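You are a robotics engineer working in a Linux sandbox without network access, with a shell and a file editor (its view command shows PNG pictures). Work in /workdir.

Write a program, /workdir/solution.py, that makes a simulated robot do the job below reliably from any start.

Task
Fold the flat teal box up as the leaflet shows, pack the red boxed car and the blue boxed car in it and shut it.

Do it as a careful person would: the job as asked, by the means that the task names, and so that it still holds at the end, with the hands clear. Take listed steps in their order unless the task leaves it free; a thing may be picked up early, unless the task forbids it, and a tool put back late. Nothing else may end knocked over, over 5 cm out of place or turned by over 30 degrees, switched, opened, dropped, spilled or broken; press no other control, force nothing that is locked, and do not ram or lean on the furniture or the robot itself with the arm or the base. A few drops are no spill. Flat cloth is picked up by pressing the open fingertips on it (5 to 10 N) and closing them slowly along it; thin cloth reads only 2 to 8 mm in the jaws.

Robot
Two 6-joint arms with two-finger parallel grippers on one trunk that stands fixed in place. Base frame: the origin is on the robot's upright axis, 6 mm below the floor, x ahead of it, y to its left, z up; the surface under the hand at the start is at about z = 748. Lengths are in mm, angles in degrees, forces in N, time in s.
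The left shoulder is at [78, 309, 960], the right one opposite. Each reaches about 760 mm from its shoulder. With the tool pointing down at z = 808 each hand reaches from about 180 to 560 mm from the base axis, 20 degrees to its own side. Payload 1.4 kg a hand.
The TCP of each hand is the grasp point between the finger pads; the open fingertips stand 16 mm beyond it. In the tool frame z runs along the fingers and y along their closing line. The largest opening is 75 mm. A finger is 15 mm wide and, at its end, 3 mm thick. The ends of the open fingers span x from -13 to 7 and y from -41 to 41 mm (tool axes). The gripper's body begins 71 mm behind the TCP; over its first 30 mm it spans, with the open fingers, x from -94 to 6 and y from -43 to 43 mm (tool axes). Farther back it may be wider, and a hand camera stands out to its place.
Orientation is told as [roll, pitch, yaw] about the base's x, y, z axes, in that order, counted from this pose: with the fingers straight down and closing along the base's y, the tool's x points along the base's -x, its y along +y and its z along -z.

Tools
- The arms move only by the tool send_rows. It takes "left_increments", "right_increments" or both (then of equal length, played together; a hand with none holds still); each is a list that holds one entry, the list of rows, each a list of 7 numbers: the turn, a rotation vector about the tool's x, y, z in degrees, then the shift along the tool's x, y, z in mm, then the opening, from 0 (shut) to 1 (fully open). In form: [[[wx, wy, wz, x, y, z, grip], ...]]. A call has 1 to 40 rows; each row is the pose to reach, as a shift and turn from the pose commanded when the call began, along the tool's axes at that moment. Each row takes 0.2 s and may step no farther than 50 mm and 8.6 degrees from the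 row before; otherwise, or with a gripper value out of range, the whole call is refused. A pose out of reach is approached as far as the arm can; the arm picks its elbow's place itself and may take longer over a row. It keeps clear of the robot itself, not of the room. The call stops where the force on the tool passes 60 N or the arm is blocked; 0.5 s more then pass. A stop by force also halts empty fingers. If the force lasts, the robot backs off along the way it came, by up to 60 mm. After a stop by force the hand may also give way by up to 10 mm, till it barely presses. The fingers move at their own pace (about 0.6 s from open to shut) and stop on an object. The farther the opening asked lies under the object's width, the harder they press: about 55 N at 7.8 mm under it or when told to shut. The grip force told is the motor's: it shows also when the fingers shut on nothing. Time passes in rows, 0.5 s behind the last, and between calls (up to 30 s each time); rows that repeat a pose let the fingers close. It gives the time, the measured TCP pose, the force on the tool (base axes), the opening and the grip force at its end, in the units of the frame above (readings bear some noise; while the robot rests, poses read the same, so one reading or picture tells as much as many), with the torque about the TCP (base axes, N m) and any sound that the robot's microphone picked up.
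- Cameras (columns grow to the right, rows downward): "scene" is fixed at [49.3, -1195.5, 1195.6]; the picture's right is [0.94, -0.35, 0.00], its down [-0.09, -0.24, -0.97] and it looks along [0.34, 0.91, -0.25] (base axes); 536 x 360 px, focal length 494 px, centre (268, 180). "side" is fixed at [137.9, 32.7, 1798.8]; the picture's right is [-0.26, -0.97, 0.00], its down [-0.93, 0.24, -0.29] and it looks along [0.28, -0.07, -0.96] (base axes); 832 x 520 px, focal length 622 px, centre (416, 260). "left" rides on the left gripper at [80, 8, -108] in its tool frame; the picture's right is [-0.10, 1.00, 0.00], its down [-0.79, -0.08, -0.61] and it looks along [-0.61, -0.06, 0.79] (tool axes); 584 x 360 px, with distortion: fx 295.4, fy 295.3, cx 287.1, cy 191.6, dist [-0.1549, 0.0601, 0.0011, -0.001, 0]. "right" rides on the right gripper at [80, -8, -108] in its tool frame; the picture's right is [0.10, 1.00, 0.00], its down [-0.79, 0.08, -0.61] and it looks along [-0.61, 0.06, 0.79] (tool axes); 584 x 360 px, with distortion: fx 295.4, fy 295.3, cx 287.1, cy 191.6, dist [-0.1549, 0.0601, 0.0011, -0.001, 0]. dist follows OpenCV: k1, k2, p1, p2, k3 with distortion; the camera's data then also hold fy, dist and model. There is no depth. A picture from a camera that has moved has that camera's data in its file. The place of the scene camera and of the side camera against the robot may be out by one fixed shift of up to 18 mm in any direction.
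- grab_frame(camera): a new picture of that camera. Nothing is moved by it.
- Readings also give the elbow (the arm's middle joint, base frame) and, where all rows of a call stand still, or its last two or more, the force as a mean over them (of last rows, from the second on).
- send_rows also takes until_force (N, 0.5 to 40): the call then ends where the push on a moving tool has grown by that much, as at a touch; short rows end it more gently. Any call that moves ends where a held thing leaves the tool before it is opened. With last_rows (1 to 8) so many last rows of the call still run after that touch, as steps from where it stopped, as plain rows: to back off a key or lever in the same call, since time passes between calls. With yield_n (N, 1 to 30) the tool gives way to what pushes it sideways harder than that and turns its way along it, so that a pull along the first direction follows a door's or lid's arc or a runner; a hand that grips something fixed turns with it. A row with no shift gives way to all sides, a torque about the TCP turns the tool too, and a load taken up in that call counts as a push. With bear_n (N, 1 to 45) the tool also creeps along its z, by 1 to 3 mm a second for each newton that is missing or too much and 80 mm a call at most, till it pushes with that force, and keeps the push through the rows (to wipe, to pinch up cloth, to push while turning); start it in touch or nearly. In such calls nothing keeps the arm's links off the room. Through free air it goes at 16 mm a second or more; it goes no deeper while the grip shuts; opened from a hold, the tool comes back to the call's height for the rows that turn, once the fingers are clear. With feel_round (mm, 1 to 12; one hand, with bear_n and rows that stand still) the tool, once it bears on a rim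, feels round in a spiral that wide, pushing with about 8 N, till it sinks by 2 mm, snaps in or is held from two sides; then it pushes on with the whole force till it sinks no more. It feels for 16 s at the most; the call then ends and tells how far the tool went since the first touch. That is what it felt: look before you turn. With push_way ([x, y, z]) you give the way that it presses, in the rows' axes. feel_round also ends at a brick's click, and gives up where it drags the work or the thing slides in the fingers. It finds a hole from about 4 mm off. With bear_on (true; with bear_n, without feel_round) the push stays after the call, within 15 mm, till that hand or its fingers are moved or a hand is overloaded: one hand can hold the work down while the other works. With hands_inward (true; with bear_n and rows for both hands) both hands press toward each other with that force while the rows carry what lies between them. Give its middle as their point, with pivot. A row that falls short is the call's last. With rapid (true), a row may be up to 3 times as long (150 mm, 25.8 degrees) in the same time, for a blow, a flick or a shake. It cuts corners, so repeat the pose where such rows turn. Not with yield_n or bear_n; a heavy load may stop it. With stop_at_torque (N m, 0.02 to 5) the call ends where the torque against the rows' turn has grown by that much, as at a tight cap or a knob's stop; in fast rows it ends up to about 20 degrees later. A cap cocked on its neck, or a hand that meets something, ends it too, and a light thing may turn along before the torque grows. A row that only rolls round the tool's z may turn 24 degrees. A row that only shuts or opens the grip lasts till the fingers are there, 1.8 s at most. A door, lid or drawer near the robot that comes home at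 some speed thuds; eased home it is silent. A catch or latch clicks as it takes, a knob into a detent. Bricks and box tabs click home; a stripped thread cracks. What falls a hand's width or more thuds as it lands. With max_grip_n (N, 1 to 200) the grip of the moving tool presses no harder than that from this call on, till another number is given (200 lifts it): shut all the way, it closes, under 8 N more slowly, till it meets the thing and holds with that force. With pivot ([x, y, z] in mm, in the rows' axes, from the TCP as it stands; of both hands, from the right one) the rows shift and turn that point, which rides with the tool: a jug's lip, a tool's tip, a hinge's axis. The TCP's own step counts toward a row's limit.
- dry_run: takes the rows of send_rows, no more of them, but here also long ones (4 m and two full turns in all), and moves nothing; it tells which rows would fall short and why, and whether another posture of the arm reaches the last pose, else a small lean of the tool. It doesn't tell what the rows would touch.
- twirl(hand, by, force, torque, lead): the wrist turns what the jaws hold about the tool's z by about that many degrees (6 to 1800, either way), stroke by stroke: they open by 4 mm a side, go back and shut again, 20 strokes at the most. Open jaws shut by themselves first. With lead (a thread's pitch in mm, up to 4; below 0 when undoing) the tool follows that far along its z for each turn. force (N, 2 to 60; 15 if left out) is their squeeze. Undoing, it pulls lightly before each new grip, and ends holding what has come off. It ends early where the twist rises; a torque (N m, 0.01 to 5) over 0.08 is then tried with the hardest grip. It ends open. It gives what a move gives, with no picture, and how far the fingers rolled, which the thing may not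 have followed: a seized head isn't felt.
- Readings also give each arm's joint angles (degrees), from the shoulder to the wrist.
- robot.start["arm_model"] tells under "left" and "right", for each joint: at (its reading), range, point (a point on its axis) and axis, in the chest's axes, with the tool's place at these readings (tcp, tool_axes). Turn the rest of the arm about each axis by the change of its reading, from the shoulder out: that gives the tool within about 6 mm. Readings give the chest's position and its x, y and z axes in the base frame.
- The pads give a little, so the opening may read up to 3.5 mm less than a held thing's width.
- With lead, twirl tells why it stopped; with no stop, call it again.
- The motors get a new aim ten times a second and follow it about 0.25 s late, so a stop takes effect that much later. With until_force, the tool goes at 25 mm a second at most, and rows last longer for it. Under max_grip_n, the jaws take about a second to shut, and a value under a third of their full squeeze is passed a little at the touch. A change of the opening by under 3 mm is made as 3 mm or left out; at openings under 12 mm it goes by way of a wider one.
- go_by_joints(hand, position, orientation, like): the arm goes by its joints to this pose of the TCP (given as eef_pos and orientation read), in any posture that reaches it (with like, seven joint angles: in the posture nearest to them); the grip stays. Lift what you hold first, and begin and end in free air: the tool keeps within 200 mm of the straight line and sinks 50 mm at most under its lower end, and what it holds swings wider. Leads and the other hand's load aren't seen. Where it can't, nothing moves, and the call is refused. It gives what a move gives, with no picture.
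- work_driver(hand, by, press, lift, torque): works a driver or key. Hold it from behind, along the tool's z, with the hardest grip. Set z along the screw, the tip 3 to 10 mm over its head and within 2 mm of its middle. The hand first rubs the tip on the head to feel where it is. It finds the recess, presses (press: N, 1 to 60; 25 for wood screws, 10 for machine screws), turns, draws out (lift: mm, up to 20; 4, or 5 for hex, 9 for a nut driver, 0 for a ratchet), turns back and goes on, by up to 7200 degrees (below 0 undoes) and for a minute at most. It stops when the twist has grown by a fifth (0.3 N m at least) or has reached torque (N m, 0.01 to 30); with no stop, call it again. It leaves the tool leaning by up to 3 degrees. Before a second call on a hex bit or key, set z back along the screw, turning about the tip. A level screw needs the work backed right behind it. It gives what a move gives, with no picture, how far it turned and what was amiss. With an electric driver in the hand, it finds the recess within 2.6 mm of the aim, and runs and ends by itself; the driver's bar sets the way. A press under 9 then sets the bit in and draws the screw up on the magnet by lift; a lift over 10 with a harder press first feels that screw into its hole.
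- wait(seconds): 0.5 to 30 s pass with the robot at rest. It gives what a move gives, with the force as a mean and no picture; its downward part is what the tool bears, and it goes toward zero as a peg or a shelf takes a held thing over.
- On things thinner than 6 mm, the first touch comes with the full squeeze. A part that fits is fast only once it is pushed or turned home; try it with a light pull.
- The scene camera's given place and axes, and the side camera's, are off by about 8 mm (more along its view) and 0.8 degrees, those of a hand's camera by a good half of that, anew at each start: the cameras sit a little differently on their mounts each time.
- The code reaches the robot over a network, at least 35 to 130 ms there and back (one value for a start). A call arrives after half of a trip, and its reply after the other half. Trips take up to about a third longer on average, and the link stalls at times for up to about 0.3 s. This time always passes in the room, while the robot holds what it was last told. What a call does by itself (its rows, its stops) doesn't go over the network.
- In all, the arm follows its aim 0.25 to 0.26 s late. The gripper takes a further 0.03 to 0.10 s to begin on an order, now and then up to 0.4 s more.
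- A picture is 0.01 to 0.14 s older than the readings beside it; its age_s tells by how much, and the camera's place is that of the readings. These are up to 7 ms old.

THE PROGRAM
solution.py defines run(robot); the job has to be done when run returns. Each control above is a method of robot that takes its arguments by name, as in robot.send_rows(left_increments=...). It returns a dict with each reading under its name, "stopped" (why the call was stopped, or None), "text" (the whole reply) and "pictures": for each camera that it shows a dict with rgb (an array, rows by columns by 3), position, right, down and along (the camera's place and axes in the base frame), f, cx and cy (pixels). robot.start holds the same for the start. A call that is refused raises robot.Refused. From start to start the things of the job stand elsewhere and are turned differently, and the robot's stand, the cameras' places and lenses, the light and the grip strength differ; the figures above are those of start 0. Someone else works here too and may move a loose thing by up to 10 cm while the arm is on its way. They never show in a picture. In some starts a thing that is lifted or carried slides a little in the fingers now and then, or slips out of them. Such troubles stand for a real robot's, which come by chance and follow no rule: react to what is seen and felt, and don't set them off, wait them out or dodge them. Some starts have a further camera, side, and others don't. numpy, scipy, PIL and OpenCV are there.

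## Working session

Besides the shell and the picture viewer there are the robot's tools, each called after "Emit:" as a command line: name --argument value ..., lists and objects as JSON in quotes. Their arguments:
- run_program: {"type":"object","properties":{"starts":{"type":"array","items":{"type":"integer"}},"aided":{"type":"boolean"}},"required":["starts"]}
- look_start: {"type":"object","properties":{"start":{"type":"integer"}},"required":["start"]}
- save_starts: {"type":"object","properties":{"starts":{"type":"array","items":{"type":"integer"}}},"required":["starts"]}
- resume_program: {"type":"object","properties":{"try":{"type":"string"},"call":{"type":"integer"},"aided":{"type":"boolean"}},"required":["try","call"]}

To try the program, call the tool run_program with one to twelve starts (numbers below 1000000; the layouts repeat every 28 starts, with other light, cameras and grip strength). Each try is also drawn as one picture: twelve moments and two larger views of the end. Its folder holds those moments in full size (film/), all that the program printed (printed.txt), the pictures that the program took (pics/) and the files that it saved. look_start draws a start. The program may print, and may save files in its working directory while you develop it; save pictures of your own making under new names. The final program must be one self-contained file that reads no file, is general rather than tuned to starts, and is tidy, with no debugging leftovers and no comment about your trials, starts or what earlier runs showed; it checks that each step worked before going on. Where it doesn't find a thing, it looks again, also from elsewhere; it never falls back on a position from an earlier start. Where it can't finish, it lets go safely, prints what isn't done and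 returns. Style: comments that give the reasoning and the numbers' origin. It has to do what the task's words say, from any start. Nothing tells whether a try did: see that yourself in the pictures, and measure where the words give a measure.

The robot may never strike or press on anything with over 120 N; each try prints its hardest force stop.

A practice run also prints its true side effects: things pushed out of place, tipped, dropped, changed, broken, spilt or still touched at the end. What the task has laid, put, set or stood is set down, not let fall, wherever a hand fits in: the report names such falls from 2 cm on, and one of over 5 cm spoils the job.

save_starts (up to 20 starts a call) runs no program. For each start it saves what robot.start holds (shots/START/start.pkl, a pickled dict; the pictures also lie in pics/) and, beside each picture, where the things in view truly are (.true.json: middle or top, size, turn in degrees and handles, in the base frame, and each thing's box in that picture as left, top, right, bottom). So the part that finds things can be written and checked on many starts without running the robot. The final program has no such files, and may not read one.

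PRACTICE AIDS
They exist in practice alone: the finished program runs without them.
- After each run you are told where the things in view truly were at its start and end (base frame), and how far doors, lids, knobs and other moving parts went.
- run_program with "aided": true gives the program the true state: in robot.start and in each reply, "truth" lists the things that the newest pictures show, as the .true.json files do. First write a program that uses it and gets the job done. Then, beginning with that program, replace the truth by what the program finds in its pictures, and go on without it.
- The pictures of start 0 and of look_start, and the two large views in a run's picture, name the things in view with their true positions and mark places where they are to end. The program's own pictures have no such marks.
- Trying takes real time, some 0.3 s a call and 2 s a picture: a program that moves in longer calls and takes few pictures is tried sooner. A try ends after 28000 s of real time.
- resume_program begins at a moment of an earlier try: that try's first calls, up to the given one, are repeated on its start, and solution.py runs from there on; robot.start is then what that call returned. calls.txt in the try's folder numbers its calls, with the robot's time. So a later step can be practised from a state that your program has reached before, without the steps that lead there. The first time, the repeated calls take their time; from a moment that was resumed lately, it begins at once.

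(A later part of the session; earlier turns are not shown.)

```bash
cd /workdir && wc -l src/*.py && cat src/a_*.py src/b_*.py
```

```text
  100 src/a_geom.py
  299 src/b_arm.py
  140 src/c_model.py
  174 src/d_view.py
   73 src/e_calib.py
   67 src/f_cars.py
  154 src/g_bench.py
  270 src/h_move.py
  320 src/i_fold.py
  233 src/j_lid.py
 1830 total
"""Fold a flat roll-end mailer box, pack two boxed toy cars in it and shut it.

Units are mm, degrees, N and s.  The box frame has its origin on the table
under the middle of the box's floor, u toward the lid, v to the left, z up.

The arms are soft and their readings are degrees off, so the program
  * calibrates both arms against the flat blank with the hand cameras,
  * follows the box and the angle of each crease with a model of its panels,
  * pushes by adding to each command the joint deflection that the push needs.
"""
import re
from collections import namedtuple
from contextlib import suppress
from itertools import product

import cv2
import numpy as np
from scipy.ndimage import map_coordinates
from scipy.optimize import least_squares
from scipy.spatial.transform import Rotation


class Trouble(Exception):
    """A step did not come out as it should."""


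def expect(condition, complaint):
    if not condition:
        raise Trouble(complaint)


# ---------------------------------------------------------------- geometry

U, V, Z = np.eye(3)
NOTHING = np.zeros(3)


def vec(*x):
    return np.array(x, float)


def norm(v):
    return float(np.linalg.norm(v))


def sin(a):
    return np.sin(np.radians(a))


def cos(a):
    return np.cos(np.radians(a))


def atan(y, x):
    return np.degrees(np.arctan2(y, x))


def wrap(a, period=360):
    return (a + period / 2) % period - period / 2


def heading(a):
    """Level unit vector at the angle a from the first axis."""
    return vec(cos(a), sin(a), 0)


def turn(rotvec):
    return cv2.Rodrigues(np.radians(np.asarray(rotvec, float)))[0]


def rotvec(R):
    return Rotation.from_matrix(R).as_rotvec(degrees=True)


def sweep(a, b, step):
    """Values after a up to b, no farther apart than step."""
    return np.linspace(a, b, int(abs(b - a) / step) + 2)[1:]


def tool(camera, lean=0, toward=0):
    """Tool axes: fingers down, the camera's side at the heading `camera`,
    the wrist leaning by `lean` to the heading `toward`."""
    x = heading(camera)
    return turn(np.cross(Z, heading(toward)) * lean) @ np.array([x, np.cross(-Z, x), -Z]).T


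class Frame(namedtuple('Frame', 'origin yaw')):
    """A level frame on the table."""

    @property
    def axes(self):
        return turn(Z * self.yaw)

    def to_base(self, p):
        return self.origin + np.asarray(p, float) @ self.axes.T

    def from_base(self, p):
        return (p - self.origin) @ self.axes


# -------------------------------------------------------------------- arms

Pose = namedtuple('Pose', 'p R opening wrench')
OPEN = 75.0
TIP = 16.0                                  # fingertips beyond the TCP
STIFFNESS = vec(80, 80, 80, 10, 10, 10)     # N m/rad: deflection against force read
LEAD = 182                                  # a command 200 mm ahead of the tool counts as blocked
# Balls that cover a hand: x, z (tool frame) and radius.
HAND_BALLS = ((-20, -25, 45), (-44, -65, 62), (-44, -130, 42), (-44, -180, 45), (85, -120, 28), (35, -140, 25))
SHELF_EDGE = vec(168, 893)                  # x and z of the robot's own shelf under its shoulders
MID_POSTURE = vec(25, 40, 95, 45, 90, 0)
# Spread of an arm's errors: joint zeros (degrees), joint scales (degrees per
# radian), sag (degrees per N m), and the camera's mount (mm, degrees).
ERROR_SPREAD = vec(1.5, 1.5, 1.5, 4, 2, 4, .5, 1, .5, .5, .5, .2,
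                   .001, .08, .1, .4, .6, .1, 4, 4, 4, .4, .4, .4)


class Arm:
    """Kinematics, calibration and commanded state of one arm."""

    JOINTS = [0, 1, 3, 4, 5, 6]             # the third reading is a fixed joint

    def __init__(self, link, name):
        self.link, self.name = link, name
        self.sign = 1 if name == 'left' else -1
        start = link.reply
        model, chest = start['arm_model'][name], vec(*start['chest position'])
        self.zero, self.range, points, axes = (
            np.array(model[k], float)[self.JOINTS] for k in ('at', 'range', 'point', 'axis'))
        self.points = points + chest
        self.axes = axes / np.linalg.norm(axes, axis=1, keepdims=True)
        self.tcp = vec(*model['tcp']) + chest
        self.tool_axes = Rotation.from_matrix(np.array(model['tool_axes']).T).as_matrix()
        self.mid_load = self.own_weight(MID_POSTURE)
        self.errors = np.zeros(len(ERROR_SPREAD))
        self.frame = Frame(NOTHING, 0.0)    # the box frame as this arm sees it
        self.q = self.zero
        self.read(start)
        self.bias = np.zeros(6)
        self.rebase(min(OPEN, self.width))

    # Kinematics

    def chain(self, q):
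        """TCP, tool axes, and a point and the axis of each joint."""
        R, t, points, axes = np.eye(3), NOTHING, [], []
        for point, axis, angle in zip(self.points, self.axes, q - self.zero):
            points.append(R @ point + t)
            axes.append(R @ axis)
            R = R @ turn(axis * angle)
            t = points[-1] - R @ point
        return R @ self.tcp + t, R @ self.tool_axes, np.array(points), np.array(axes)

    def jacobian(self, q):
        p, _, points, axes = self.chain(q)
        return np.vstack([np.cross(axes, p - points).T, axes.T])

    def inverse(self, p, R, q=None):
        """Joint angles for a tool pose, and how far they miss it."""
        if q is None:
            swing = atan(*(p - self.points[0])[1::-1])
            roll = self.sign * wrap(atan(R[1, 0], R[0, 0]) - swing - 180)
            q = vec(-self.sign * swing, 35, 90, 50, 90, roll)
        scale = vec(1, 1, 1, 200, 200, 200)  # a radian counts as 200 mm
        for _ in range(60):
            p_now, R_now = self.chain(q)[:2]
            miss = scale * np.r_[p - p_now, np.radians(rotvec(R @ R_now.T))]
            if norm(miss) < 0.03:
                break
            J = scale[:, None] * self.jacobian(q)
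            step = np.degrees(np.linalg.solve(J.T @ J + 25 * np.eye(6), J.T @ miss))
            q = q + step * min(1, 20 / abs(step).max())
        return q, norm(miss)

    def margin(self, q):
        return np.minimum(q - self.range[:, 0], self.range[:, 1] - q).min()

    # Calibration: true joint angles = readings + zero, scale and sag errors

    def own_weight(self, q):
        """Joint torques from rough link masses; only their trend matters."""
        p, R, at, axes = self.chain(q)
        centres = np.array([(at[1] + at[2]) / 2, (at[2] + at[3]) / 2, (at[3] + at[4]) / 2,
                            at[4], p + R @ vec(-40, 0, -85)])
        kg = vec(1, 1, .4, .4, .8)
        moments = [kg[max(j - 1, 0):] @ (centres[max(j - 1, 0):] - at[j]) for j in range(6)]
        return np.sum(axes * np.cross(moments, -9.81e-3 * Z), axis=1)

    def error_terms(self, q):
        return np.array([np.ones(6), np.radians(q - MID_POSTURE), self.own_weight(q) - self.mid_load])

    def offset(self, q):
        return (self.errors[:18].reshape(3, 6) * self.error_terms(q)).sum(0)

    def pose(self):
        """Where the tool truly is."""
        return self.chain(self.q + self.offset(self.q))[:2]

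    def mount(self, errors=None):
        """The camera's place and axes in the tool frame."""
        errors = self.errors if errors is None else errors
        axes = turn(Z * (90 + 5.59 * self.sign)) @ turn(U * -37.76)
        return vec(80, 8 * self.sign, -108) + errors[18:21], axes @ turn(errors[21:])

    def joints_for(self, pose, q=None):
        """Readings at which the tool truly has this pose, and the command
        that also makes it push with the pose's wrench."""
        true, miss = self.inverse(pose.p, pose.R, None if q is None else q + self.offset(q))
        q = true - self.offset(true - self.offset(true))
        J = self.jacobian(q)
        give = J.T @ pose.wrench / 1000 / STIFFNESS
        command = q + self.bias + np.degrees(give) * LEAD / max(LEAD, norm(J[:3] @ give))
        expect(miss < 1 and self.margin(command) > 1, f'the {self.name} hand cannot reach {pose.p.round()}')
        return q, command

    # State

    def read(self, reply):
        self.reading = vec(*reply[self.name + '_eef_pos']), vec(*reply[self.name + '_orientation'])
        R = Rotation.from_euler('xyz', self.reading[1], degrees=True).as_matrix() @ tool(180)
        # The pose is told more finely than the joint angles are.
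        self.q = self.inverse(self.reading[0], R, vec(*reply[self.name + '_joint angles'])[self.JOINTS])[0]
        self.width, self.squeeze = reply[self.name + '_grip_width'], reply[self.name + '_finger_force']

    def rebase(self, opening):
        """The robot now commands the measured pose."""
        self.sent = self.q
        self.aim = Pose(*self.pose(), opening, np.zeros(6))

    def recalibrate(self, errors):
        self.errors = errors
        q = self.sent - self.bias
        self.aim = Pose(*self.chain(q + self.offset(q))[:2], self.aim.opening, np.zeros(6))

    def trim(self):
        """In free air, take part of the gap between command and reading into
        later commands; the rest is joint friction, which changes sides."""
        self.bias = self.bias + 0.4 * (self.sent - self.q - self.bias)

    # Poses and moves in the box frame

    @staticmethod
    def fingertip(R, gap, side):
        """From the TCP to the point between the fingertips, or to the tip of
        the finger that lies toward `side`."""
        return R @ vec(0, 0 if side is None else np.sign(R[:, 1] @ side) * (gap / 2 + 1), TIP)

    def at(self, point, R, gap=0, side=None, force=NOTHING, opening=None):
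        """Pose with a fingertip at `point` that pushes with `force`.  The jaws
        are `gap` apart; a smaller `opening` makes them squeeze."""
        axes = self.frame.axes
        lever, force = axes @ self.fingertip(R, gap, side), axes @ force
        return Pose(self.frame.to_base(point) - lever, axes @ R,
                    gap if opening is None else opening, np.r_[force, np.cross(lever, force)])

    def tip(self, side=None):
        p, R = self.pose()
        return self.frame.from_base(p) + self.fingertip(self.frame.axes.T @ R, self.width, side)

    def go(self, *poses, **how):
        self.link.move({self: poses}, **how)

    def travel(self, pose, rest=1):
        self.link.travel({self: pose}, rest)

    def jaws(self, opening, grip=None, rest=0):
        self.go(self.aim._replace(opening=opening), grip=grip, rest=rest)

    def shove(self, point, way, R, force, limit, gap=0, side=None, extra=NOTHING):
        """Push a fingertip to a point, harder along `way` while it lags, up to
        `limit` N.  Returns the force that it took; the arm gives 5 mm per N."""
        for _ in range(5):
            self.go(self.at(point, R, gap, side, way * force + extra), step=6, rest=1)
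            lag, before = (point - self.tip(side)) @ way, force
            DEV.note(f'shove {force:.1f} lag {lag:.1f} {point}', self, side)  #dev
            force = min(limit, force + np.clip(lag / 5, -1, 2))
            if force < before + 0.5:
                break
        return force

    def can_reach(self, *poses, elbow=5):
        """With room to spare in the joints, the elbow bent, and the hand clear of the shelf."""
        def fine(q):
            p, R = self.chain(q)[:2]
            return self.margin(q) > 5 and q[2] > elbow and all(
                norm(np.maximum((p + R @ vec(x, 0, z))[::2] - SHELF_EDGE, 0)) > radius + 8
                for x, z, radius in HAND_BALLS)

        try:
            return all(fine(q) for pose in poses for q in self.joints_for(pose))
        except Trouble:
            return False


class Link:
    """Turns poses into rows, and keeps track of what the robot was told."""

    def __init__(self, robot):
        self.robot, self.reply = robot, robot.start
        self.arms = Arm(self, 'left'), Arm(self, 'right')
        self.clicks = 0

    def call(self, control, **arguments):
        try:
            self.reply = getattr(self.robot, control)(**arguments)
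        except self.robot.Refused as refusal:
            raise Trouble(f'{control} was refused: {refusal}') from None
        self.clicks += sum(sounds.count('click') for sounds in re.findall('heard:.*', self.reply['text']))
        for arm in self.arms:
            arm.read(self.reply)

    def wait(self, seconds):
        self.call('wait', seconds=seconds)

    def picture(self, arm):
        return self.robot.grab_frame(camera=arm.name)['pictures'][arm.name]

    def move(self, ways, step=30, swing=7, rest=0, **how):
        """Straight lines through the poses of each arm, in step with each
        other.  A row spans `step` mm, `swing` degrees and 2.5 N at most."""
        paths = {arm: [arm.aim] for arm in ways}
        for k in range(max(map(len, ways.values()))):
            legs = {arm: (paths[arm][-1], way[min(k, len(way) - 1)]) for arm, way in ways.items()}
            rows = max(max(norm(b.p - a.p) / step, norm(rotvec(a.R.T @ b.R)) / swing,
                           norm((b.wrench - a.wrench)[:3]) / 2.5, 1) for a, b in legs.values())
            for arm, (a, b) in legs.items():
                paths[arm] += [Pose(a.p + t * (b.p - a.p), a.R @ turn(t * rotvec(a.R.T @ b.R)),
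                                    a.opening + t * (b.opening - a.opening),
                                    a.wrench + t * (b.wrench - a.wrench))
                               for t in np.linspace(0, 1, int(np.ceil(rows - 1e-6)) + 1)[1:]]
        commands = {}
        for arm, path in paths.items():
            q, commands[arm] = arm.q, []
            for pose in path[1:]:
                q, command = arm.joints_for(pose, q)
                commands[arm].append((command, pose.opening))
        self.play(commands, rest, **how)
        for arm, path in paths.items():
            arm.aim = path[-1]

    def travel(self, goals, rest=1, **how):
        """A long move through free air.  It is straight in the joints, so the
        wrist never has to roll through its stop."""
        self.play({arm: [(arm.joints_for(pose)[1], pose.opening)] for arm, pose in goals.items()}, rest, **how)
        for arm, pose in goals.items():
            arm.aim = pose

    @staticmethod
    def spaced(commands):
        """The joint commands, with more between those too far apart for a row."""
        rows = {arm: [(arm.sent, None)] for arm in commands}
        for step in zip(*commands.values()):
            rates = [arm.jacobian(q) @ (end - rows[arm][-1][0]) for arm, (end, _) in zip(rows, step)
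                     for q in np.linspace(rows[arm][-1][0], end, 3)]
            count = 1 + int(max(max(norm(np.radians(r[:3])) / 33, norm(r[3:]) / 7.3) for r in rates))
            for arm, (end, opening) in zip(rows, step):
                rows[arm] += [(q, opening) for q in np.linspace(rows[arm][-1][0], end, count + 1)[1:]]
        return {arm: rows[arm][1:] for arm in rows}

    def play(self, commands, rest=0, grip=None):
        """Send joint commands as rows, 40 to a call."""
        todo = self.spaced({arm: rows + rows[-1:] * rest for arm, rows in commands.items()})
        options, stops = {} if grip is None else {'max_grip_n': grip}, 0
        while any(todo.values()):
            self.call('send_rows', **options, **{
                arm.name + '_increments': [self.increments(arm, rows[:40])] for arm, rows in todo.items()})
            DEV.log(self, todo)  #dev
            stop = re.search('.*commanded pose is now the measured|.*out of reach.*', self.reply['text'])
            if not stop:
                for arm, rows in todo.items():
                    arm.sent, todo[arm] = rows[:40][-1][0], rows[40:]
                continue
            why, row = stop[0], re.search(r'row (\d+)', stop[0])
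            for arm in todo if 'out of reach' in why else self.arms:
                arm.rebase(arm.aim.opening)
            # A row that the robot itself misses by next to nothing is tried again.
            stops += 1
            expect(stops < 4 and row and 'short by 0.0 mm' in why, why)
            for arm, rows in todo.items():
                self.resync(arm)
                todo[arm] = rows[min(int(row[1]), len(rows)) - 1:]
            todo = self.spaced(todo)

    @staticmethod
    def increments(arm, rows):
        p0, R0 = arm.chain(arm.sent)[:2]
        poses = [(arm.chain(q), np.clip(opening / OPEN, 0, 1)) for q, opening in rows]
        return [np.r_[rotvec(R0.T @ R), R0.T @ (p - p0), grip].tolist() for (p, R, _, _), grip in poses]

    def resync(self, arm):
        """Rows are relative, so a call that is cut short leaves the commanded pose
        in doubt.  An absolute move to where the hand is makes it known again."""
        q = arm.q
        self.call('go_by_joints', hand=arm.name, position=arm.reading[0].tolist(),
                  orientation=arm.reading[1].tolist(), like=list(self.reply[arm.name + '_joint angles']))
        arm.rebase(arm.aim.opening)
        arm.sent = q
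```

```bash
cd /workdir && cat src/j_*.py
```

```text
# ------------------------------------------------------------------ the lid

def on_lid(back, lid, reach):
    return Shape({'back wall': back, 'lid': lid}).spot('lid', reach, 0, -2.2)


def on_flap(lid, flap):
    return Shape({'back wall': 90, 'lid': lid, 'flap': flap}).spot('flap', 19, 0, -2.2)[0]


FLAP_TOOL = tool(270, 22, 130)
STOP_TOOL = tool(330, 38, 152)              # against the front wall, leaning clear of the flap's arc
BACK_FACE = 71.5                            # u of a fingertip against the upright back wall
CREASE_MOMENT = 120                         # N mm that bend a long crease


class Job(Folder):
    def push_lid(self, back, lid, reach, lean, share=1.0, gap=0, extra=NOTHING):
        point, normal = on_lid(back, lid, reach)
        return self.right.at(point, tool(270, lean, 0), gap, -U if gap else None,
                             normal * share * CREASE_MOMENT / reach + extra)

    def raise_back_wall(self):
        """Tip the tray, get a finger under the lid and push it up.  The back
        wall sinks again to about 35 degrees, which leaves the tray open."""
        left, right = self.arms
        self.hover(right, vec(262, 0, 75), tool(270, 20, 0), 0)
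        left.go(left.at(*tipped(FRONT_HOLD, -70.5, 14)), swing=3, rest=1)
        DEV.note('tipped', left)  #dev
        right.go(right.at((255, 0, 25), tool(270, 36, 0)), right.at((215, 0, 15), tool(270, 42, 0)), step=10, rest=1)
        left.go(left.at(*FRONT_HOLD, force=-Z * 6), swing=3, rest=1)
        DEV.note('down', right)  #dev
        self.worked('back wall', 76)
        right.go(*(self.push_lid(back, 8, reach, lean, 0.8)
                   for back, reach, lean in ((25, 105, 42), (45, 95, 42), (70, 85, 32), (92, 75, 20))), step=10, rest=2)
        DEV.note('up', right)  #dev
        right.go(*(self.push_lid(back, 0, reach, lean, 0)
                   for back, reach, lean in ((80, 85, 28), (60, 105, 38), (36, 125, 38), (34, 155, 22))),
                 right.at((270, -20, 160), tool(270, 15, 0)), step=15)
        DEV.note('rest')  #dev

    def lower_lid(self):
        """Push the lid close to its crease, so that this bends and not the back
        wall's.  The left fingers keep the box from sliding away."""
        left, right = self.arms
        self.hover(left, vec(-100, 0, 80), FLAP_TOOL, 0)
        self.hover(right, vec(280, -30, 170), tool(270, 15, 0), 72)
        back = min(self.angles['back wall'], 38)
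        left.go(*(left.at((u, 0, z), STOP_TOOL) for u, z in ((-90, 55), (-87, 23), (-76, 23))), step=10)
        right.go(self.push_lid(back - 7, 0, 150, 30, 0, 40), self.push_lid(back - 6, 0, 115, 40, 0, 40), step=15)
        self.worked('back wall', 90)
        right.go(self.push_lid(65, 0, 112, 34, 1, 72), self.push_lid(91, 8, 105, 25, 1, 72), step=8, rest=1)
        DEV.note('up', right, -U)  #dev
        for down in (3, 4.5, 6, 7.5, 9):    # N that slide the finger down the lid
            right.go(self.push_lid(91, 10, 52, 28, 1, 72, -Z * down), step=8, rest=1)
            reach = norm((right.tip(-U) - on_lid(90, 0, 0)[0])[::2])
            DEV.note(f'slid {reach:.0f}', right, -U)  #dev
            if reach < 57:
                break
        self.worked('lid', 68)
        right.go(*(self.push_lid(91, lid, reach, 33, 1, 72, -Z * 1.5) for lid in (20, 27, 34)),
                 *(self.push_lid(91, lid, reach, 33, 1, 72, U * cos(lid) * 1.5) for lid in range(38, 69, 6)),
                 step=8, rest=1)
        point, normal = on_lid(90, 68, reach)
        extra = normal * (right.shove(point, normal, tool(270, 33, 0), 2.2, 6, 72, -U) - 2.2)
        expect(abs((point - right.tip(-U)) @ normal) < 6, 'the lid does not come down as it should')
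        # The other finger goes behind the back wall and takes up the push on the flap.
        gap = (BACK_FACE - point[0]) / cos(33) - 1
        right.go(self.push_lid(90, 68, reach, 33, 1, gap, extra), rest=2)
        DEV.note(f'backed {extra}', right, -U)  #dev
        left.go(left.at((-98, 0, 32), STOP_TOOL), left.at((-104, 0, 80), FLAP_TOOL), step=15)
        return reach, gap, extra

    def tuck_flap(self, reach, gap, extra):
        """Hold the flap past square while both hands lower it behind the front wall."""
        left, right = self.arms
        first, force = self.angles['flap'], 4
        left.go(left.at(on_flap(68, first - 25), FLAP_TOOL), step=15, rest=1)
        self.worked('lid', 85)
        for lid, flap, share in ((68, first, 0), (68, first + 15, 0.8), (68, 108, 1), (68, 108, 1),
                                 (73, 106, 1), (79, 103, 1)):
            push = force * share * vec(sin(lid), 0, -cos(lid)) - Z * (lid - 68) / 8
            counter = extra - U * force * share * 0.6
            self.link.move({left: [left.at(on_flap(lid, flap), FLAP_TOOL, force=push)],
                            right: [self.push_lid(90, lid, reach, 33, 1 - 0.45 * share, gap, counter)]},
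                           step=4, rest=2)
            DEV.note(f'{lid} {flap:.0f} {force:.1f} rear {right.tip(U)}', left)  #dev
            if flap > 100:                  # the distance between the hands tells the flap's angle
                lag = on_flap(lid, flap)[0] - left.tip()[0] + right.tip(U)[0] - BACK_FACE
                force = np.clip(force + lag / 5, 2, 10)
        self.link.move({left: [left.at(on_flap(79, 103) - U * 8, FLAP_TOOL)],
                        right: [self.push_lid(90, 81, reach, 33, 1.65, gap, extra)]}, step=4, rest=1)
        DEV.note('eased')  #dev
        left.go(left.at((-100, 0, 70), FLAP_TOOL))

    def shut(self):
        right, reach = self.right, 52
        if self.angles['lid'] < 75:
            reach, gap, extra = self.lower_lid()
            self.tuck_flap(reach, gap, extra)
        else:                               # the flap is in, but not all the way
            self.hover(right, vec(70, 0, 130), tool(270, 20, 0), 70)
            right.go(self.push_lid(90, 60, reach, 25, 0, 70), step=10)
        right.go(*(self.push_lid(90, 91, reach, 25, share, 70) for share in (1.8, 2.4)), step=4, rest=2)
        DEV.note('pressed', right, -U)  #dev
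        right.go(self.push_lid(90, 91, reach, 25, 0, 70), self.push_lid(90, 40, reach, 25, 0, 70),
                 right.at((150, 0, 170), tool(270, 20, 0), OPEN), step=8)
        self.park(*self.arms)
        self.check_shut()

    def check_shut(self):
        """After time to spring open, the lid still hides the cars and lies level."""
        self.link.wait(5)
        views = [self.view_from(self.left, (*self.frame.origin[:2], 115, 10, 115, 300))]
        DEV.peek(self, self.left)  #dev
        DEV.say('cars', [round(find_car(views, c, self.frame.origin, 50).score, 2) for c in self.cars])  #dev
        self.park(self.left)
        expect(all(find_car(views, colour, self.frame.origin, 50).score < 0.3 for colour in self.cars),
               'the lid has sprung open')
        self.angles.update({'back wall': 88, 'lid': 93, 'flap': 86})
        self.loose, self.unsure = {}, {}
        view = self.hover(self.right, vec(-25, -35, 105), tool(270, 18, 270))
        self.park(self.right)
        # Seen from the side, a lid that stands proud shows above the far wall.
        above = self.right.frame.to_base(np.linspace((-55, 72, 52.5), (-30, 72, 52.5), 12))
        DEV.say('proud', view.lookup(view.teal, view.pixels(above)).mean())  #dev
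        expect(view.lookup(view.teal, view.pixels(above)).mean() < 0, 'the lid is not all the way down')

    def lay_out(self):
        for colour in WAITING:
            self.put_aside(colour)
        # A side wall is the handle by which the box is moved, so one is raised where the blank lies.
        for _ in range(5):
            walls = [name for name in SIDE_WALLS if self.stance(name, (0, -10, 10))]
            if max(map(self.angles.get, SIDE_WALLS)) > 48:
                break
            if walls:
                self.raise_side_wall(max(walls, key=self.angles.get))
            else:
                self.drag(360, 0)
        self.bring(FOR_SIDES)
        for colour in WAITING:
            self.put_aside(colour)

    def fold_sides(self):
        for name in SIDE_WALLS:
            self.bring(FOR_SIDES)
            if self.angles[name] < 55:
                self.raise_side_wall(name)
        self.bring(FOR_SIDES)
        self.overbend_left_wall()

    def fold_first_ear(self):
        self.fold_ear(self.right, 'right front ear', 62, helper=self.left)

    def fold_front(self):
        left, right = self.arms
        self.hover(right, vec(40, -100, 90), wall_hold(75)[1])
        start = self.angles['right wall']
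        self.hold_at(right, wall_hold(start), 2.2, FOR_FRONT)
        right.go(*(right.at(*wall_hold(angle), force=-Z * 8) for angle in sweep(start, 82, 8)), swing=4, rest=2)
        self.angles['right wall'] = 82
        if self.angles['front wall'] < 25:
            self.fold_ear(left, 'left front ear', 60)
        self.roll_inner_wall()
        self.lock_tabs()

    def fold_back_ears(self):
        self.hold_at(self.left, FRONT_HOLD, 8.8, FOR_BACK)
        self.fold_ear(self.right, 'right back ear', 84)
        self.fold_ear(self.right, 'left back ear', 84)

    def fold_wings(self):
        for name, place, R, along, peak, enough, tilt in (('right wing', FOR_WING, tool(0), 190, 174, 88, 29),
                                                          ('left wing', FOR_BACK, tool(0), 190, 174, 88, 38),
                                                          ('flap', FOR_BACK, tool(270), 0, 122, 54, 38)):
            if self.angles[name] > enough and name not in self.unsure:
                continue
            self.hold_at(self.left, FRONT_HOLD, 8.8, place)
            expect(any(self.crease(self.right, name, along, R, peak, enough, tilt) for _ in range(STROKES)),
                   f'the {name} does not stay up')

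    def fold_back_wall(self):
        if self.angles['back wall'] < 28:
            self.hold_at(self.left, FRONT_HOLD, 8.8, FOR_BACK)
            self.raise_back_wall()
            self.carry(self.left, FRONT_HOLD, FOR_LID)
            self.unpinch(self.left, FRONT_HOLD)
        self.hover(self.left, vec(-60, 25, 95), tool(200, 10, 135))
        expect(self.angles['back wall'] > 28, 'the back wall does not stay up')

    def pack_red(self):
        self.pack('red')
        self.park(self.left)

    def pack_blue(self):
        right = self.right
        self.park(right)
        self.pack('blue')
        right.go(right.at((30, -31, 170), tool(-20, 8, 0), OPEN), right.at((200, -31, 185), tool(270), OPEN))

    def attempt(self, step):
        """Do a step.  After any trouble let go, see how things stand, and take it up again."""
        for count in range(ATTEMPTS):
            try:
                if count and self.cars:
                    self.find_box()
                    if self.place:
                        self.bring(self.place, 1.8)
                step(self)
                return True
            except Trouble as trouble:
                print(trouble)
                DEV.trouble(trouble)  #dev
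                self.let_go()
        return False


ATTEMPTS = 5
STEPS = (('find the box and the cars', Job.survey), ('lay out the work', Job.lay_out),
         ('fold the side walls', Job.fold_sides), ('fold the front ears', Job.fold_first_ear),
         ('roll and lock the front wall', Job.fold_front), ('fold the back ears', Job.fold_back_ears),
         ("fold the lid's wings and flap", Job.fold_wings), ('fold the back wall', Job.fold_back_wall),
         ('pack the red car', Job.pack_red), ('pack the blue car', Job.pack_blue), ('shut the box', Job.shut))


def run(robot):
    job = Job(robot)
    for k, (_, step) in enumerate(STEPS):
        if not job.attempt(step):
            print('Not done:', ', '.join(what for what, _ in STEPS[k:]))
            return
    print('The box is folded, packed and shut.')
```

```bash
cd /workdir && cat src/i_*.py
```

```text
# ------------------------------------------------------------------ folding

# Strokes that fold an ear.  At each angle of the ear: the camera's heading, the
# lean and its heading, and the fingertips' place along and up the ear.
EAR_STROKES = {
    'right front ear': ((0, 270, 20, 270, 36, 23), (145, 270, 20, 270, 36, 23)),
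    'left front ear': ((0, 265, 18, 135, 45, 15), (45, 262, 22, 135, 45, 15),
                       (110, 226, 8, 135, 45, 22), (140, 213, 8, 135, 45, 22)),
    'right back ear': ((0, 175, 22, -25, 38, 20), (168, 200, 22, 15, 38, 20)),
    'left back ear': ((0, 200, 22, -5, 38, 20), (168, 185, 22, -25, 38, 20)),
}
# N that pin the card while a panel is still flat, and once it is up.  Fingers
# grip card with about a third of their push, and lifting a flat panel takes 5 N.
PRESS = 46, 29
# Ways to bite a flat panel's edge: the shove toward the crease and the grip, as parts of
# the press.  Slippery fingers need a hard shove, a slippery table a light one.
BITES = (0.13, 0.45), (0.28, 0.58), (0.02, 0.58), (0.2, 0.5), (0.07, 0.44)
STROKES = 20                                # on slippery card the bite holds only now and then
ROLL = ('front wall', 'wall top', 'inner wall')
ROLL_LINE = 25                              # v of the hand that rolls the front


def rolling_tool(pitch):
    """Jaws across the front wall, the wrist leaning by `pitch` away from the tray."""
    return turn(V * -pitch) @ tool(270, np.interp(pitch, (20, 36), (15, 8)), 90)


def on_inner_wall(angles, reach=32):
    return Shape(dict(zip(ROLL, angles))).spot('inner wall', reach, ROLL_LINE, -1.2)


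class Folder(Mover):
    bites = BITES

    def hold_down(self, arm, u, v):
        """Press the floor to the table with shut fingers."""
        R, spot = tool(180, 22, 90 * arm.sign), vec(u, v, CARD)
        self.hover(arm, spot + Z * 72, R, 0)
        arm.go(arm.at(spot + Z * 7, R), step=15)
        arm.go(arm.at(spot, R), arm.at(spot, R, force=-Z * 18), step=5)

    def lift_off(self, arm):
        eased = arm.aim._replace(wrench=np.zeros(6))
        arm.go(eased, eased._replace(p=eased.p + Z * 80), step=20)

    def stance(self, name, leans):
        """The most upright way for a hand to straddle a side wall's crease, if any."""
        panel, arms = PANELS[name], self.arms if name == 'right wall' else self.arms[::-1]
        for lean, along, camera, arm in product(leans, (0, -20, 20, -40, 40), (180, 0), arms):
            arm.frame, R = self.frame, tool(camera, lean)
            spot = panel.out * (panel.hinge - 25) + U * along + Z * CARD
            if arm.can_reach(arm.at(spot + panel.out * 25 + Z * 68, R), elbow=46, *(
                    arm.at(spot, turn(panel.axis * tilt) @ R, 65, -panel.out, -Z * force)
                    for tilt, force in ((-4, 0), (0, PRESS[0]), (12, PRESS[0]), (38, PRESS[1])))):
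                return arm, name, along, R

    def crease(self, arm, name, along, R, peak, enough, tilt=38):
        """One stroke that folds up a panel beside one that lies on the table.
        Returns True instead if the panel already stands high enough."""
        panel = PANELS[name]
        hinge = panel.out * panel.hinge + abs(panel.axis) * along + Z * CARD
        tried, before = name in self.unsure, self.frame.to_base(hinge)
        self.hover(arm, hinge + Z * 68, R)
        if self.angles[name] > enough:
            return True
        if tried and self.angles[name] < 5:
            self.change_bite(norm(self.frame.to_base(hinge) - before) > 7)
        self.straddle(arm, name, hinge, R, peak, np.interp(self.angles[name], (25, 45), (tilt, 26)))
        return False

    def change_bite(self, slid):
        """Go on to the next way to bite.  If the box slid, leave out shoves as hard as the last."""
        last, *others = self.bites
        self.bites = [bite for bite in others + [last] if not slid or bite[0] < max(last[0], 0.1)]
        DEV.say('bites', self.bites)  #dev

    def raise_side_wall(self, name):
        busy = None
        for _ in range(STROKES):
            stance = self.stance(name, (0, -10, 10, -20, 20))
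            expect(stance, f'the {name} is out of reach')
            DEV.say('stance', stance[0].name, stance[1:3], stance[3][:, 0], stance[3][:, 2])  #dev
            if stance[0] is not busy:
                busy = stance[0]
                self.park(self.other(busy))
            if self.crease(*stance, 135, 58):
                return self.park(busy)
        raise Trouble(f'the {name} does not stay up')

    def straddle(self, arm, name, hinge, R, peak, tilt):
        """One finger stands on the card inside the crease; the other bites the
        panel's edge and lifts it as the hand tilts.  Once the panel is steep
        enough, shutting the jaws bends it over."""
        panel, start = PANELS[name], self.angles[name]
        inside = min(panel.length + 7, 70 - panel.length * cos(start))
        level = -2.7                        # at this tilt the outer finger is down on the table
        hard, light = np.interp(start, (6, 24), PRESS), PRESS[1]
        inward, grip = self.bites[0] if start < 15 else BITES[0]

        def rise(a):
            """The panel's angle to the line between the fingertips."""
            return np.degrees(np.arcsin(min(0.97, sin(start) + inside / panel.length * sin(a - level))))

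        def span(a):
            return inside * cos(a) + panel.length * cos(rise(a)) + CARD / 2 * sin(rise(a))

        def pose(a, gap, force=0, bite=0, shove=0, height=0):
            return arm.at(hinge - panel.out * inside + Z * height, turn(panel.axis * a) @ R, gap,
                          -panel.out, -(Z + panel.out * shove) * force, max(gap - bite, 0))

        def lifting(a):
            # A tilted wrist gives way so far that the full press would count as blocked.
            return pose(a, span(a) - 1, np.interp(a, (9, 30), (hard, light)), 11,
                        np.interp(rise(a), (25, 45), (inward, 0)))

        wide, near = min(OPEN, span(level) + 12), span(level)
        arm.go(pose(level - 1, wide, height=13), step=15, rest=1)
        arm.trim()
        # A shove lets the table's friction take over part of the bite from the inner finger.
        arm.go(pose(level - 1, wide), pose(level - 1, wide, 4), pose(level, wide, hard, 0, inward / 2),
               pose(level, near, hard, 13, inward / 2), step=6, rest=4, grip=grip * hard)
        DEV.note('shut', arm, -panel.out)  #dev
        self.worked(name, tilt + rise(tilt))
        arm.go(pose(level, near, hard, 13, inward), *map(lifting, sweep(level, 20, 3.3)))
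        DEV.note('broken', arm, -panel.out)  #dev
        arm.go(*map(lifting, sweep(20, tilt, 3.3)), rest=1, grip=0.46 * light)
        DEV.note(f'top {rise(tilt) + tilt:.0f} {span(tilt):.0f}', arm, -panel.out)  #dev
        if rise(tilt) > 60:
            # The outer finger pushes on the panel's edge at first, later with its tip on the face.
            gap = min(inside * cos(tilt) + panel.length * cos(peak - tilt) + CARD / 2 if peak < tilt + 90 else OPEN,
                      (inside * sin(peak) + CARD / 2) / sin(peak - tilt))
            self.worked(name, peak)
            arm.go(*(pose(tilt, g, light, 4) for g in sweep(arm.width, gap, 4)), rest=2, grip=18)
            DEV.note(f'over {gap:.0f}', arm, -panel.out)  #dev
        wide = np.clip(arm.width + 18, 58, OPEN)
        arm.go(*(pose(tilt, arm.width + t * (wide - arm.width), light * (1 - t)) for t in sweep(0, 1, 0.13)),
               pose(tilt - 12, wide, height=22), pose(tilt - 20, wide, height=50), step=15)
        DEV.note('open', arm, -panel.out)  #dev

    def overbend_left_wall(self):
        """No hand is free for the left wall while the front is rolled, so it
        has to stand upright by itself: press it nearly flat."""
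        arm, peak = self.left, 160

        def push(angle, share=1, down=0):
            point, normal = Shape({'left wall': angle}).spot('left wall', 34, 0, -1.5)
            # Past 133 degrees the ears scrape on their neighbours.
            force = normal * np.interp(angle, (65, 133, 140, 150, 160), (0, 4.5, 9, 15, 16)) * share - Z * down
            return point, tool(180, np.interp(angle, (30, 120, 170), (45, 28, 15)), 90), 0, None, force

        for _ in range(3):
            first = min(45, self.angles['left wall'] - 20)
            point, R = push(first)[:2]
            self.hover(arm, point + Z * 65, R, 0)
            if self.angles['left wall'] > 80:
                return
            self.hold_down(self.right, 0, -25)
            arm.go(*(arm.at(*push(angle)) for angle in np.r_[first, sweep(first, peak, 5.1)]), step=12, rest=1)
            for down in range(2, 13, 2):
                DEV.note('peak', arm)  #dev
                if arm.tip()[2] < 17.5:
                    break
                arm.go(arm.at(*push(peak, 1, down)), rest=1)
            self.worked('left wall', peak)
            for name in ('left front ear', 'left back ear'):
                self.angles[name] = -35
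                self.loose[name] = self.unsure[name] = (-60, 5)
            point, R = push(60)[:2]
            arm.go(*(arm.at(*push(angle, 0.5)) for angle in range(peak, 59, -8)), arm.at(point + Z * 65, R), step=12)
            self.lift_off(self.right)
            DEV.note('free')  #dev
        raise Trouble('the left wall does not stay upright')

    def fold_ear(self, arm, name, enough, helper=None):
        """Push an ear round with the side of the shut fingers."""
        side, stroke = name.split()[0], np.array(EAR_STROKES[name])
        wall, sign, peak = side + ' wall', 1 if side == 'left' else -1, stroke[-1, 0]

        def push(angle, share=1, clear=0):
            camera, lean, toward, reach, height = (np.interp(angle, stroke[:, 0], row) for row in stroke.T[1:])
            R = tool(camera, lean, toward)
            point, normal = Shape({wall: self.angles[wall], name: angle}).touch(
                name, reach, sign * (PANELS[wall].hinge + height), R)
            return point - normal * clear, R, 0, None, normal * share * (0.7 + max(angle, 0) / 140)

        for _ in range(4):
            point, R = push(min(self.angles[name], 70), 0, 9)[:2]
            self.hover(arm, point + Z * 55, R, 0)
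            if self.angles[name] > enough:
                return
            if helper:
                self.hold_down(helper, 25, 15)
            first = self.angles[name]
            point, R = push(first, 0, 9)[:2]
            arm.go(arm.at(point + Z * 45, R), arm.at(point, R), step=12)
            self.worked(name, peak)
            arm.go(*(arm.at(*push(angle)) for angle in sweep(first, peak, 8)), rest=2)
            DEV.note(f'ear {push(peak)[0]}', arm)  #dev
            free = self.angles[name] - 18
            point, R = push(free)[:2]
            arm.go(*(arm.at(*push(angle, 0)) for angle in sweep(peak, free, 10)), arm.at(point + Z * 55, R), step=15)
            if helper:
                self.lift_off(helper)
                self.park(helper)
            DEV.note('free')  #dev
            peak = min(peak + 6, 174)
        raise Trouble(f'the {name} does not stay folded')

    def raise_front_wall(self):
        """Tip the tray, get a finger under the front and lift it.  The right
        hand keeps its wall leaning out until the front wall has the ears."""
        left, right = self.arms
        self.hover(left, vec(-178, ROLL_LINE, 65), rolling_tool(25), 0)
        right.go(right.at(*wall_hold(80)), right.at(*tipped(wall_hold(80), 69, 15)), step=6, swing=3, rest=1)
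        DEV.note('tipped', right)  #dev
        left.go(*(left.at((u, ROLL_LINE, z), rolling_tool(pitch))
                  for u, z, pitch in ((-170, 35, 30), (-162, 17, 36), (-139, 16, 36))), step=10, rest=1)
        DEV.note('under', left)  #dev
        right.go(right.at(*wall_hold(80), force=-Z * 2), step=4, swing=2, rest=1)
        DEV.note('down', right)  #dev
        self.worked('front wall', 85)
        poses, top, inner = [], self.angles['wall top'], self.angles['inner wall']
        for angle, pitch in ((25, 36), (45, 34), (70, 28)):
            point, normal = on_inner_wall((angle, top + 3, inner + 2), 25)
            poses.append(left.at(point, rolling_tool(pitch), force=normal * 2))
        left.go(*poses, step=6, rest=1)
        right.go(right.at(*wall_hold(94), force=-Z * 5), swing=3, rest=1)
        DEV.note('upright', left)  #dev
        self.angles.update({'right wall': 92, 'wall top': top + 6, 'inner wall': inner + 6,
                            'left front ear': 84, 'right front ear': 88})
        self.look(left)
        expect(self.angles['front wall'] > 45, 'the front wall did not come up')

    def gather_front_wall(self):
        """Raise a front that has been rolled before and has sprung open."""
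        left, right = self.arms
        R = rolling_tool(36)
        self.hover(left, vec(-135, ROLL_LINE, 90), rolling_tool(28))
        left.go(left.at((-135, ROLL_LINE, 35), R, OPEN, -U), left.at((-125, ROLL_LINE, 18), R, OPEN, -U), step=10)
        left.go(left.at((-85, ROLL_LINE, 21), R, OPEN, -U, U * 2), step=5, rest=1)
        right.go(right.at(*wall_hold(94), force=-Z * 5), swing=3, rest=1)
        left.go(left.at((-71.5, ROLL_LINE, 22), R, OPEN, -U, U * 4), step=5, rest=1)
        DEV.note('gathered', left, -U)  #dev

    def roll_inner_wall(self):
        """Bend the top over, then take both walls between the fingers and
        draw the inner one down."""
        arm, force = self.left, 2.5
        bends = (7, 5, 28), (26, 13, 36), (45, 15, 36), (60, 16, 30), (74, 17, 22)
        if self.angles['wall top'] + self.angles['inner wall'] < 60:
            self.raise_front_wall()
        else:
            self.gather_front_wall()
            bends = bends[-1:]
        self.worked('wall top', 74)
        for top, inner, pitch in bends:
            point, normal = on_inner_wall((90, top, inner))
            force = arm.shove(point, normal, rolling_tool(pitch), force, 10, 46, U)
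        expect(arm.tip(-U)[2] < 40, 'the top of the front wall does not bend over')
        self.worked('inner wall', 122)
        # With the rear finger held against the front wall, the other cannot slide off.
        for top, inner, pitch in ((82, 25, 15), (82, 42, 8), (82, 61, -4)):
            point, normal = on_inner_wall((90, top, inner))
            gap = (point[0] + 70.5) / cos(pitch) - 1
            arm.go(arm.at(point, rolling_tool(pitch), gap, U, normal * force + U * 3 - Z * 2 * (top > 80)),
                   step=5, rest=1)
            DEV.note(f'{top} {inner} {point} {arm.tip(-U)}', arm, U)  #dev
        # The tabs are longer than the wall is high and wedge against the floor.
        # Rocking the hand back while it squeezes lifts the inner wall over that.
        for _ in range(4):
            arm.go(arm.at((gap / 2 - 71, ROLL_LINE, 21), rolling_tool(-10), gap, force=-Z * 4), swing=3, rest=1)
            DEV.note('forward', arm, U)  #dev
            arm.go(*(arm.at((-65, ROLL_LINE, 21), rolling_tool(pitch), force=U * 2 - Z * 4) for pitch in (-10, 4, 0)),
                   step=4, swing=2, rest=2)
            DEV.note('pinched', arm, U)  #dev
            gap = arm.width + 5
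            if arm.width < 10:
                break
        expect(6 < arm.width < 11, 'the inner wall does not lie against the front wall')

    def lock_tabs(self):
        """With the tabs over their slots, a press on the wall's top drives them
        in.  The sloping backs of the fingers lie across it, so they can't miss."""
        left, right = self.arms
        self.unpinch(right, wall_hold(92))
        right.frame = self.frame
        R, spot, way = tool(180, 35, -16), vec(-77, -55, 43), U * 0.1 - Z
        right.go(right.at(spot + (20, -10, 30), R), right.at(spot + Z * 16, R), rest=2)
        right.go(right.at(spot, R), right.at(spot, R, force=way * 6), step=6, rest=1)
        DEV.note('on', right)  #dev
        right.go(right.at(spot, R, force=way * 22), rest=1)
        DEV.note('pressed', right)  #dev
        # The pinch holds the inner wall up.  Pinched anew, it drags the tabs into the slots.
        for opening in (12.5, 0, 12.5, 0):
            left.jaws(opening, rest=2)
            DEV.note('anew', left)  #dev
        left.go(left.at((-65, ROLL_LINE, 21), rolling_tool(0)))
        left.jaws(24, rest=1)
        DEV.note('let go', right)  #dev
        right.go(right.at(spot + Z * 2, R), right.at(spot + Z * 16, R), right.at(spot + (25, -10, 45), R))
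        DEV.note('locked', right)  #dev
        left.go(left.at(FRONT_HOLD[0] - FRONT_HOLD[1][:, 2] * 65, FRONT_HOLD[1], 24), step=20)
        self.park(left)
        for v in (-10, 25, -35):
            R, spot = tool(180, 44), vec(-77, v, 43)
            right.go(right.at(spot + Z * 35, R), right.at(spot + Z * 14, R), rest=1)
            right.go(right.at(spot, R), right.at(spot, R, force=-Z * 28), step=6, rest=2)
            DEV.note('home', right)  #dev
            right.go(right.at(spot, R), right.at(spot + Z * 16, R), right.at(spot + (25, 0, 45), R))
            if self.link.clicks > 1:
                break
        DEV.note('off', right)  #dev
        right.go(right.at((130, -130, 130), tool(240, 10, 0), OPEN))
        expect(self.link.clicks > 1, 'the tabs did not click home')
        for name in ROLL + SIDE_WALLS + ('left front ear', 'right front ear'):
            self.angles[name] = 90
            self.loose.pop(name, None)
            self.unsure.pop(name, None)
```

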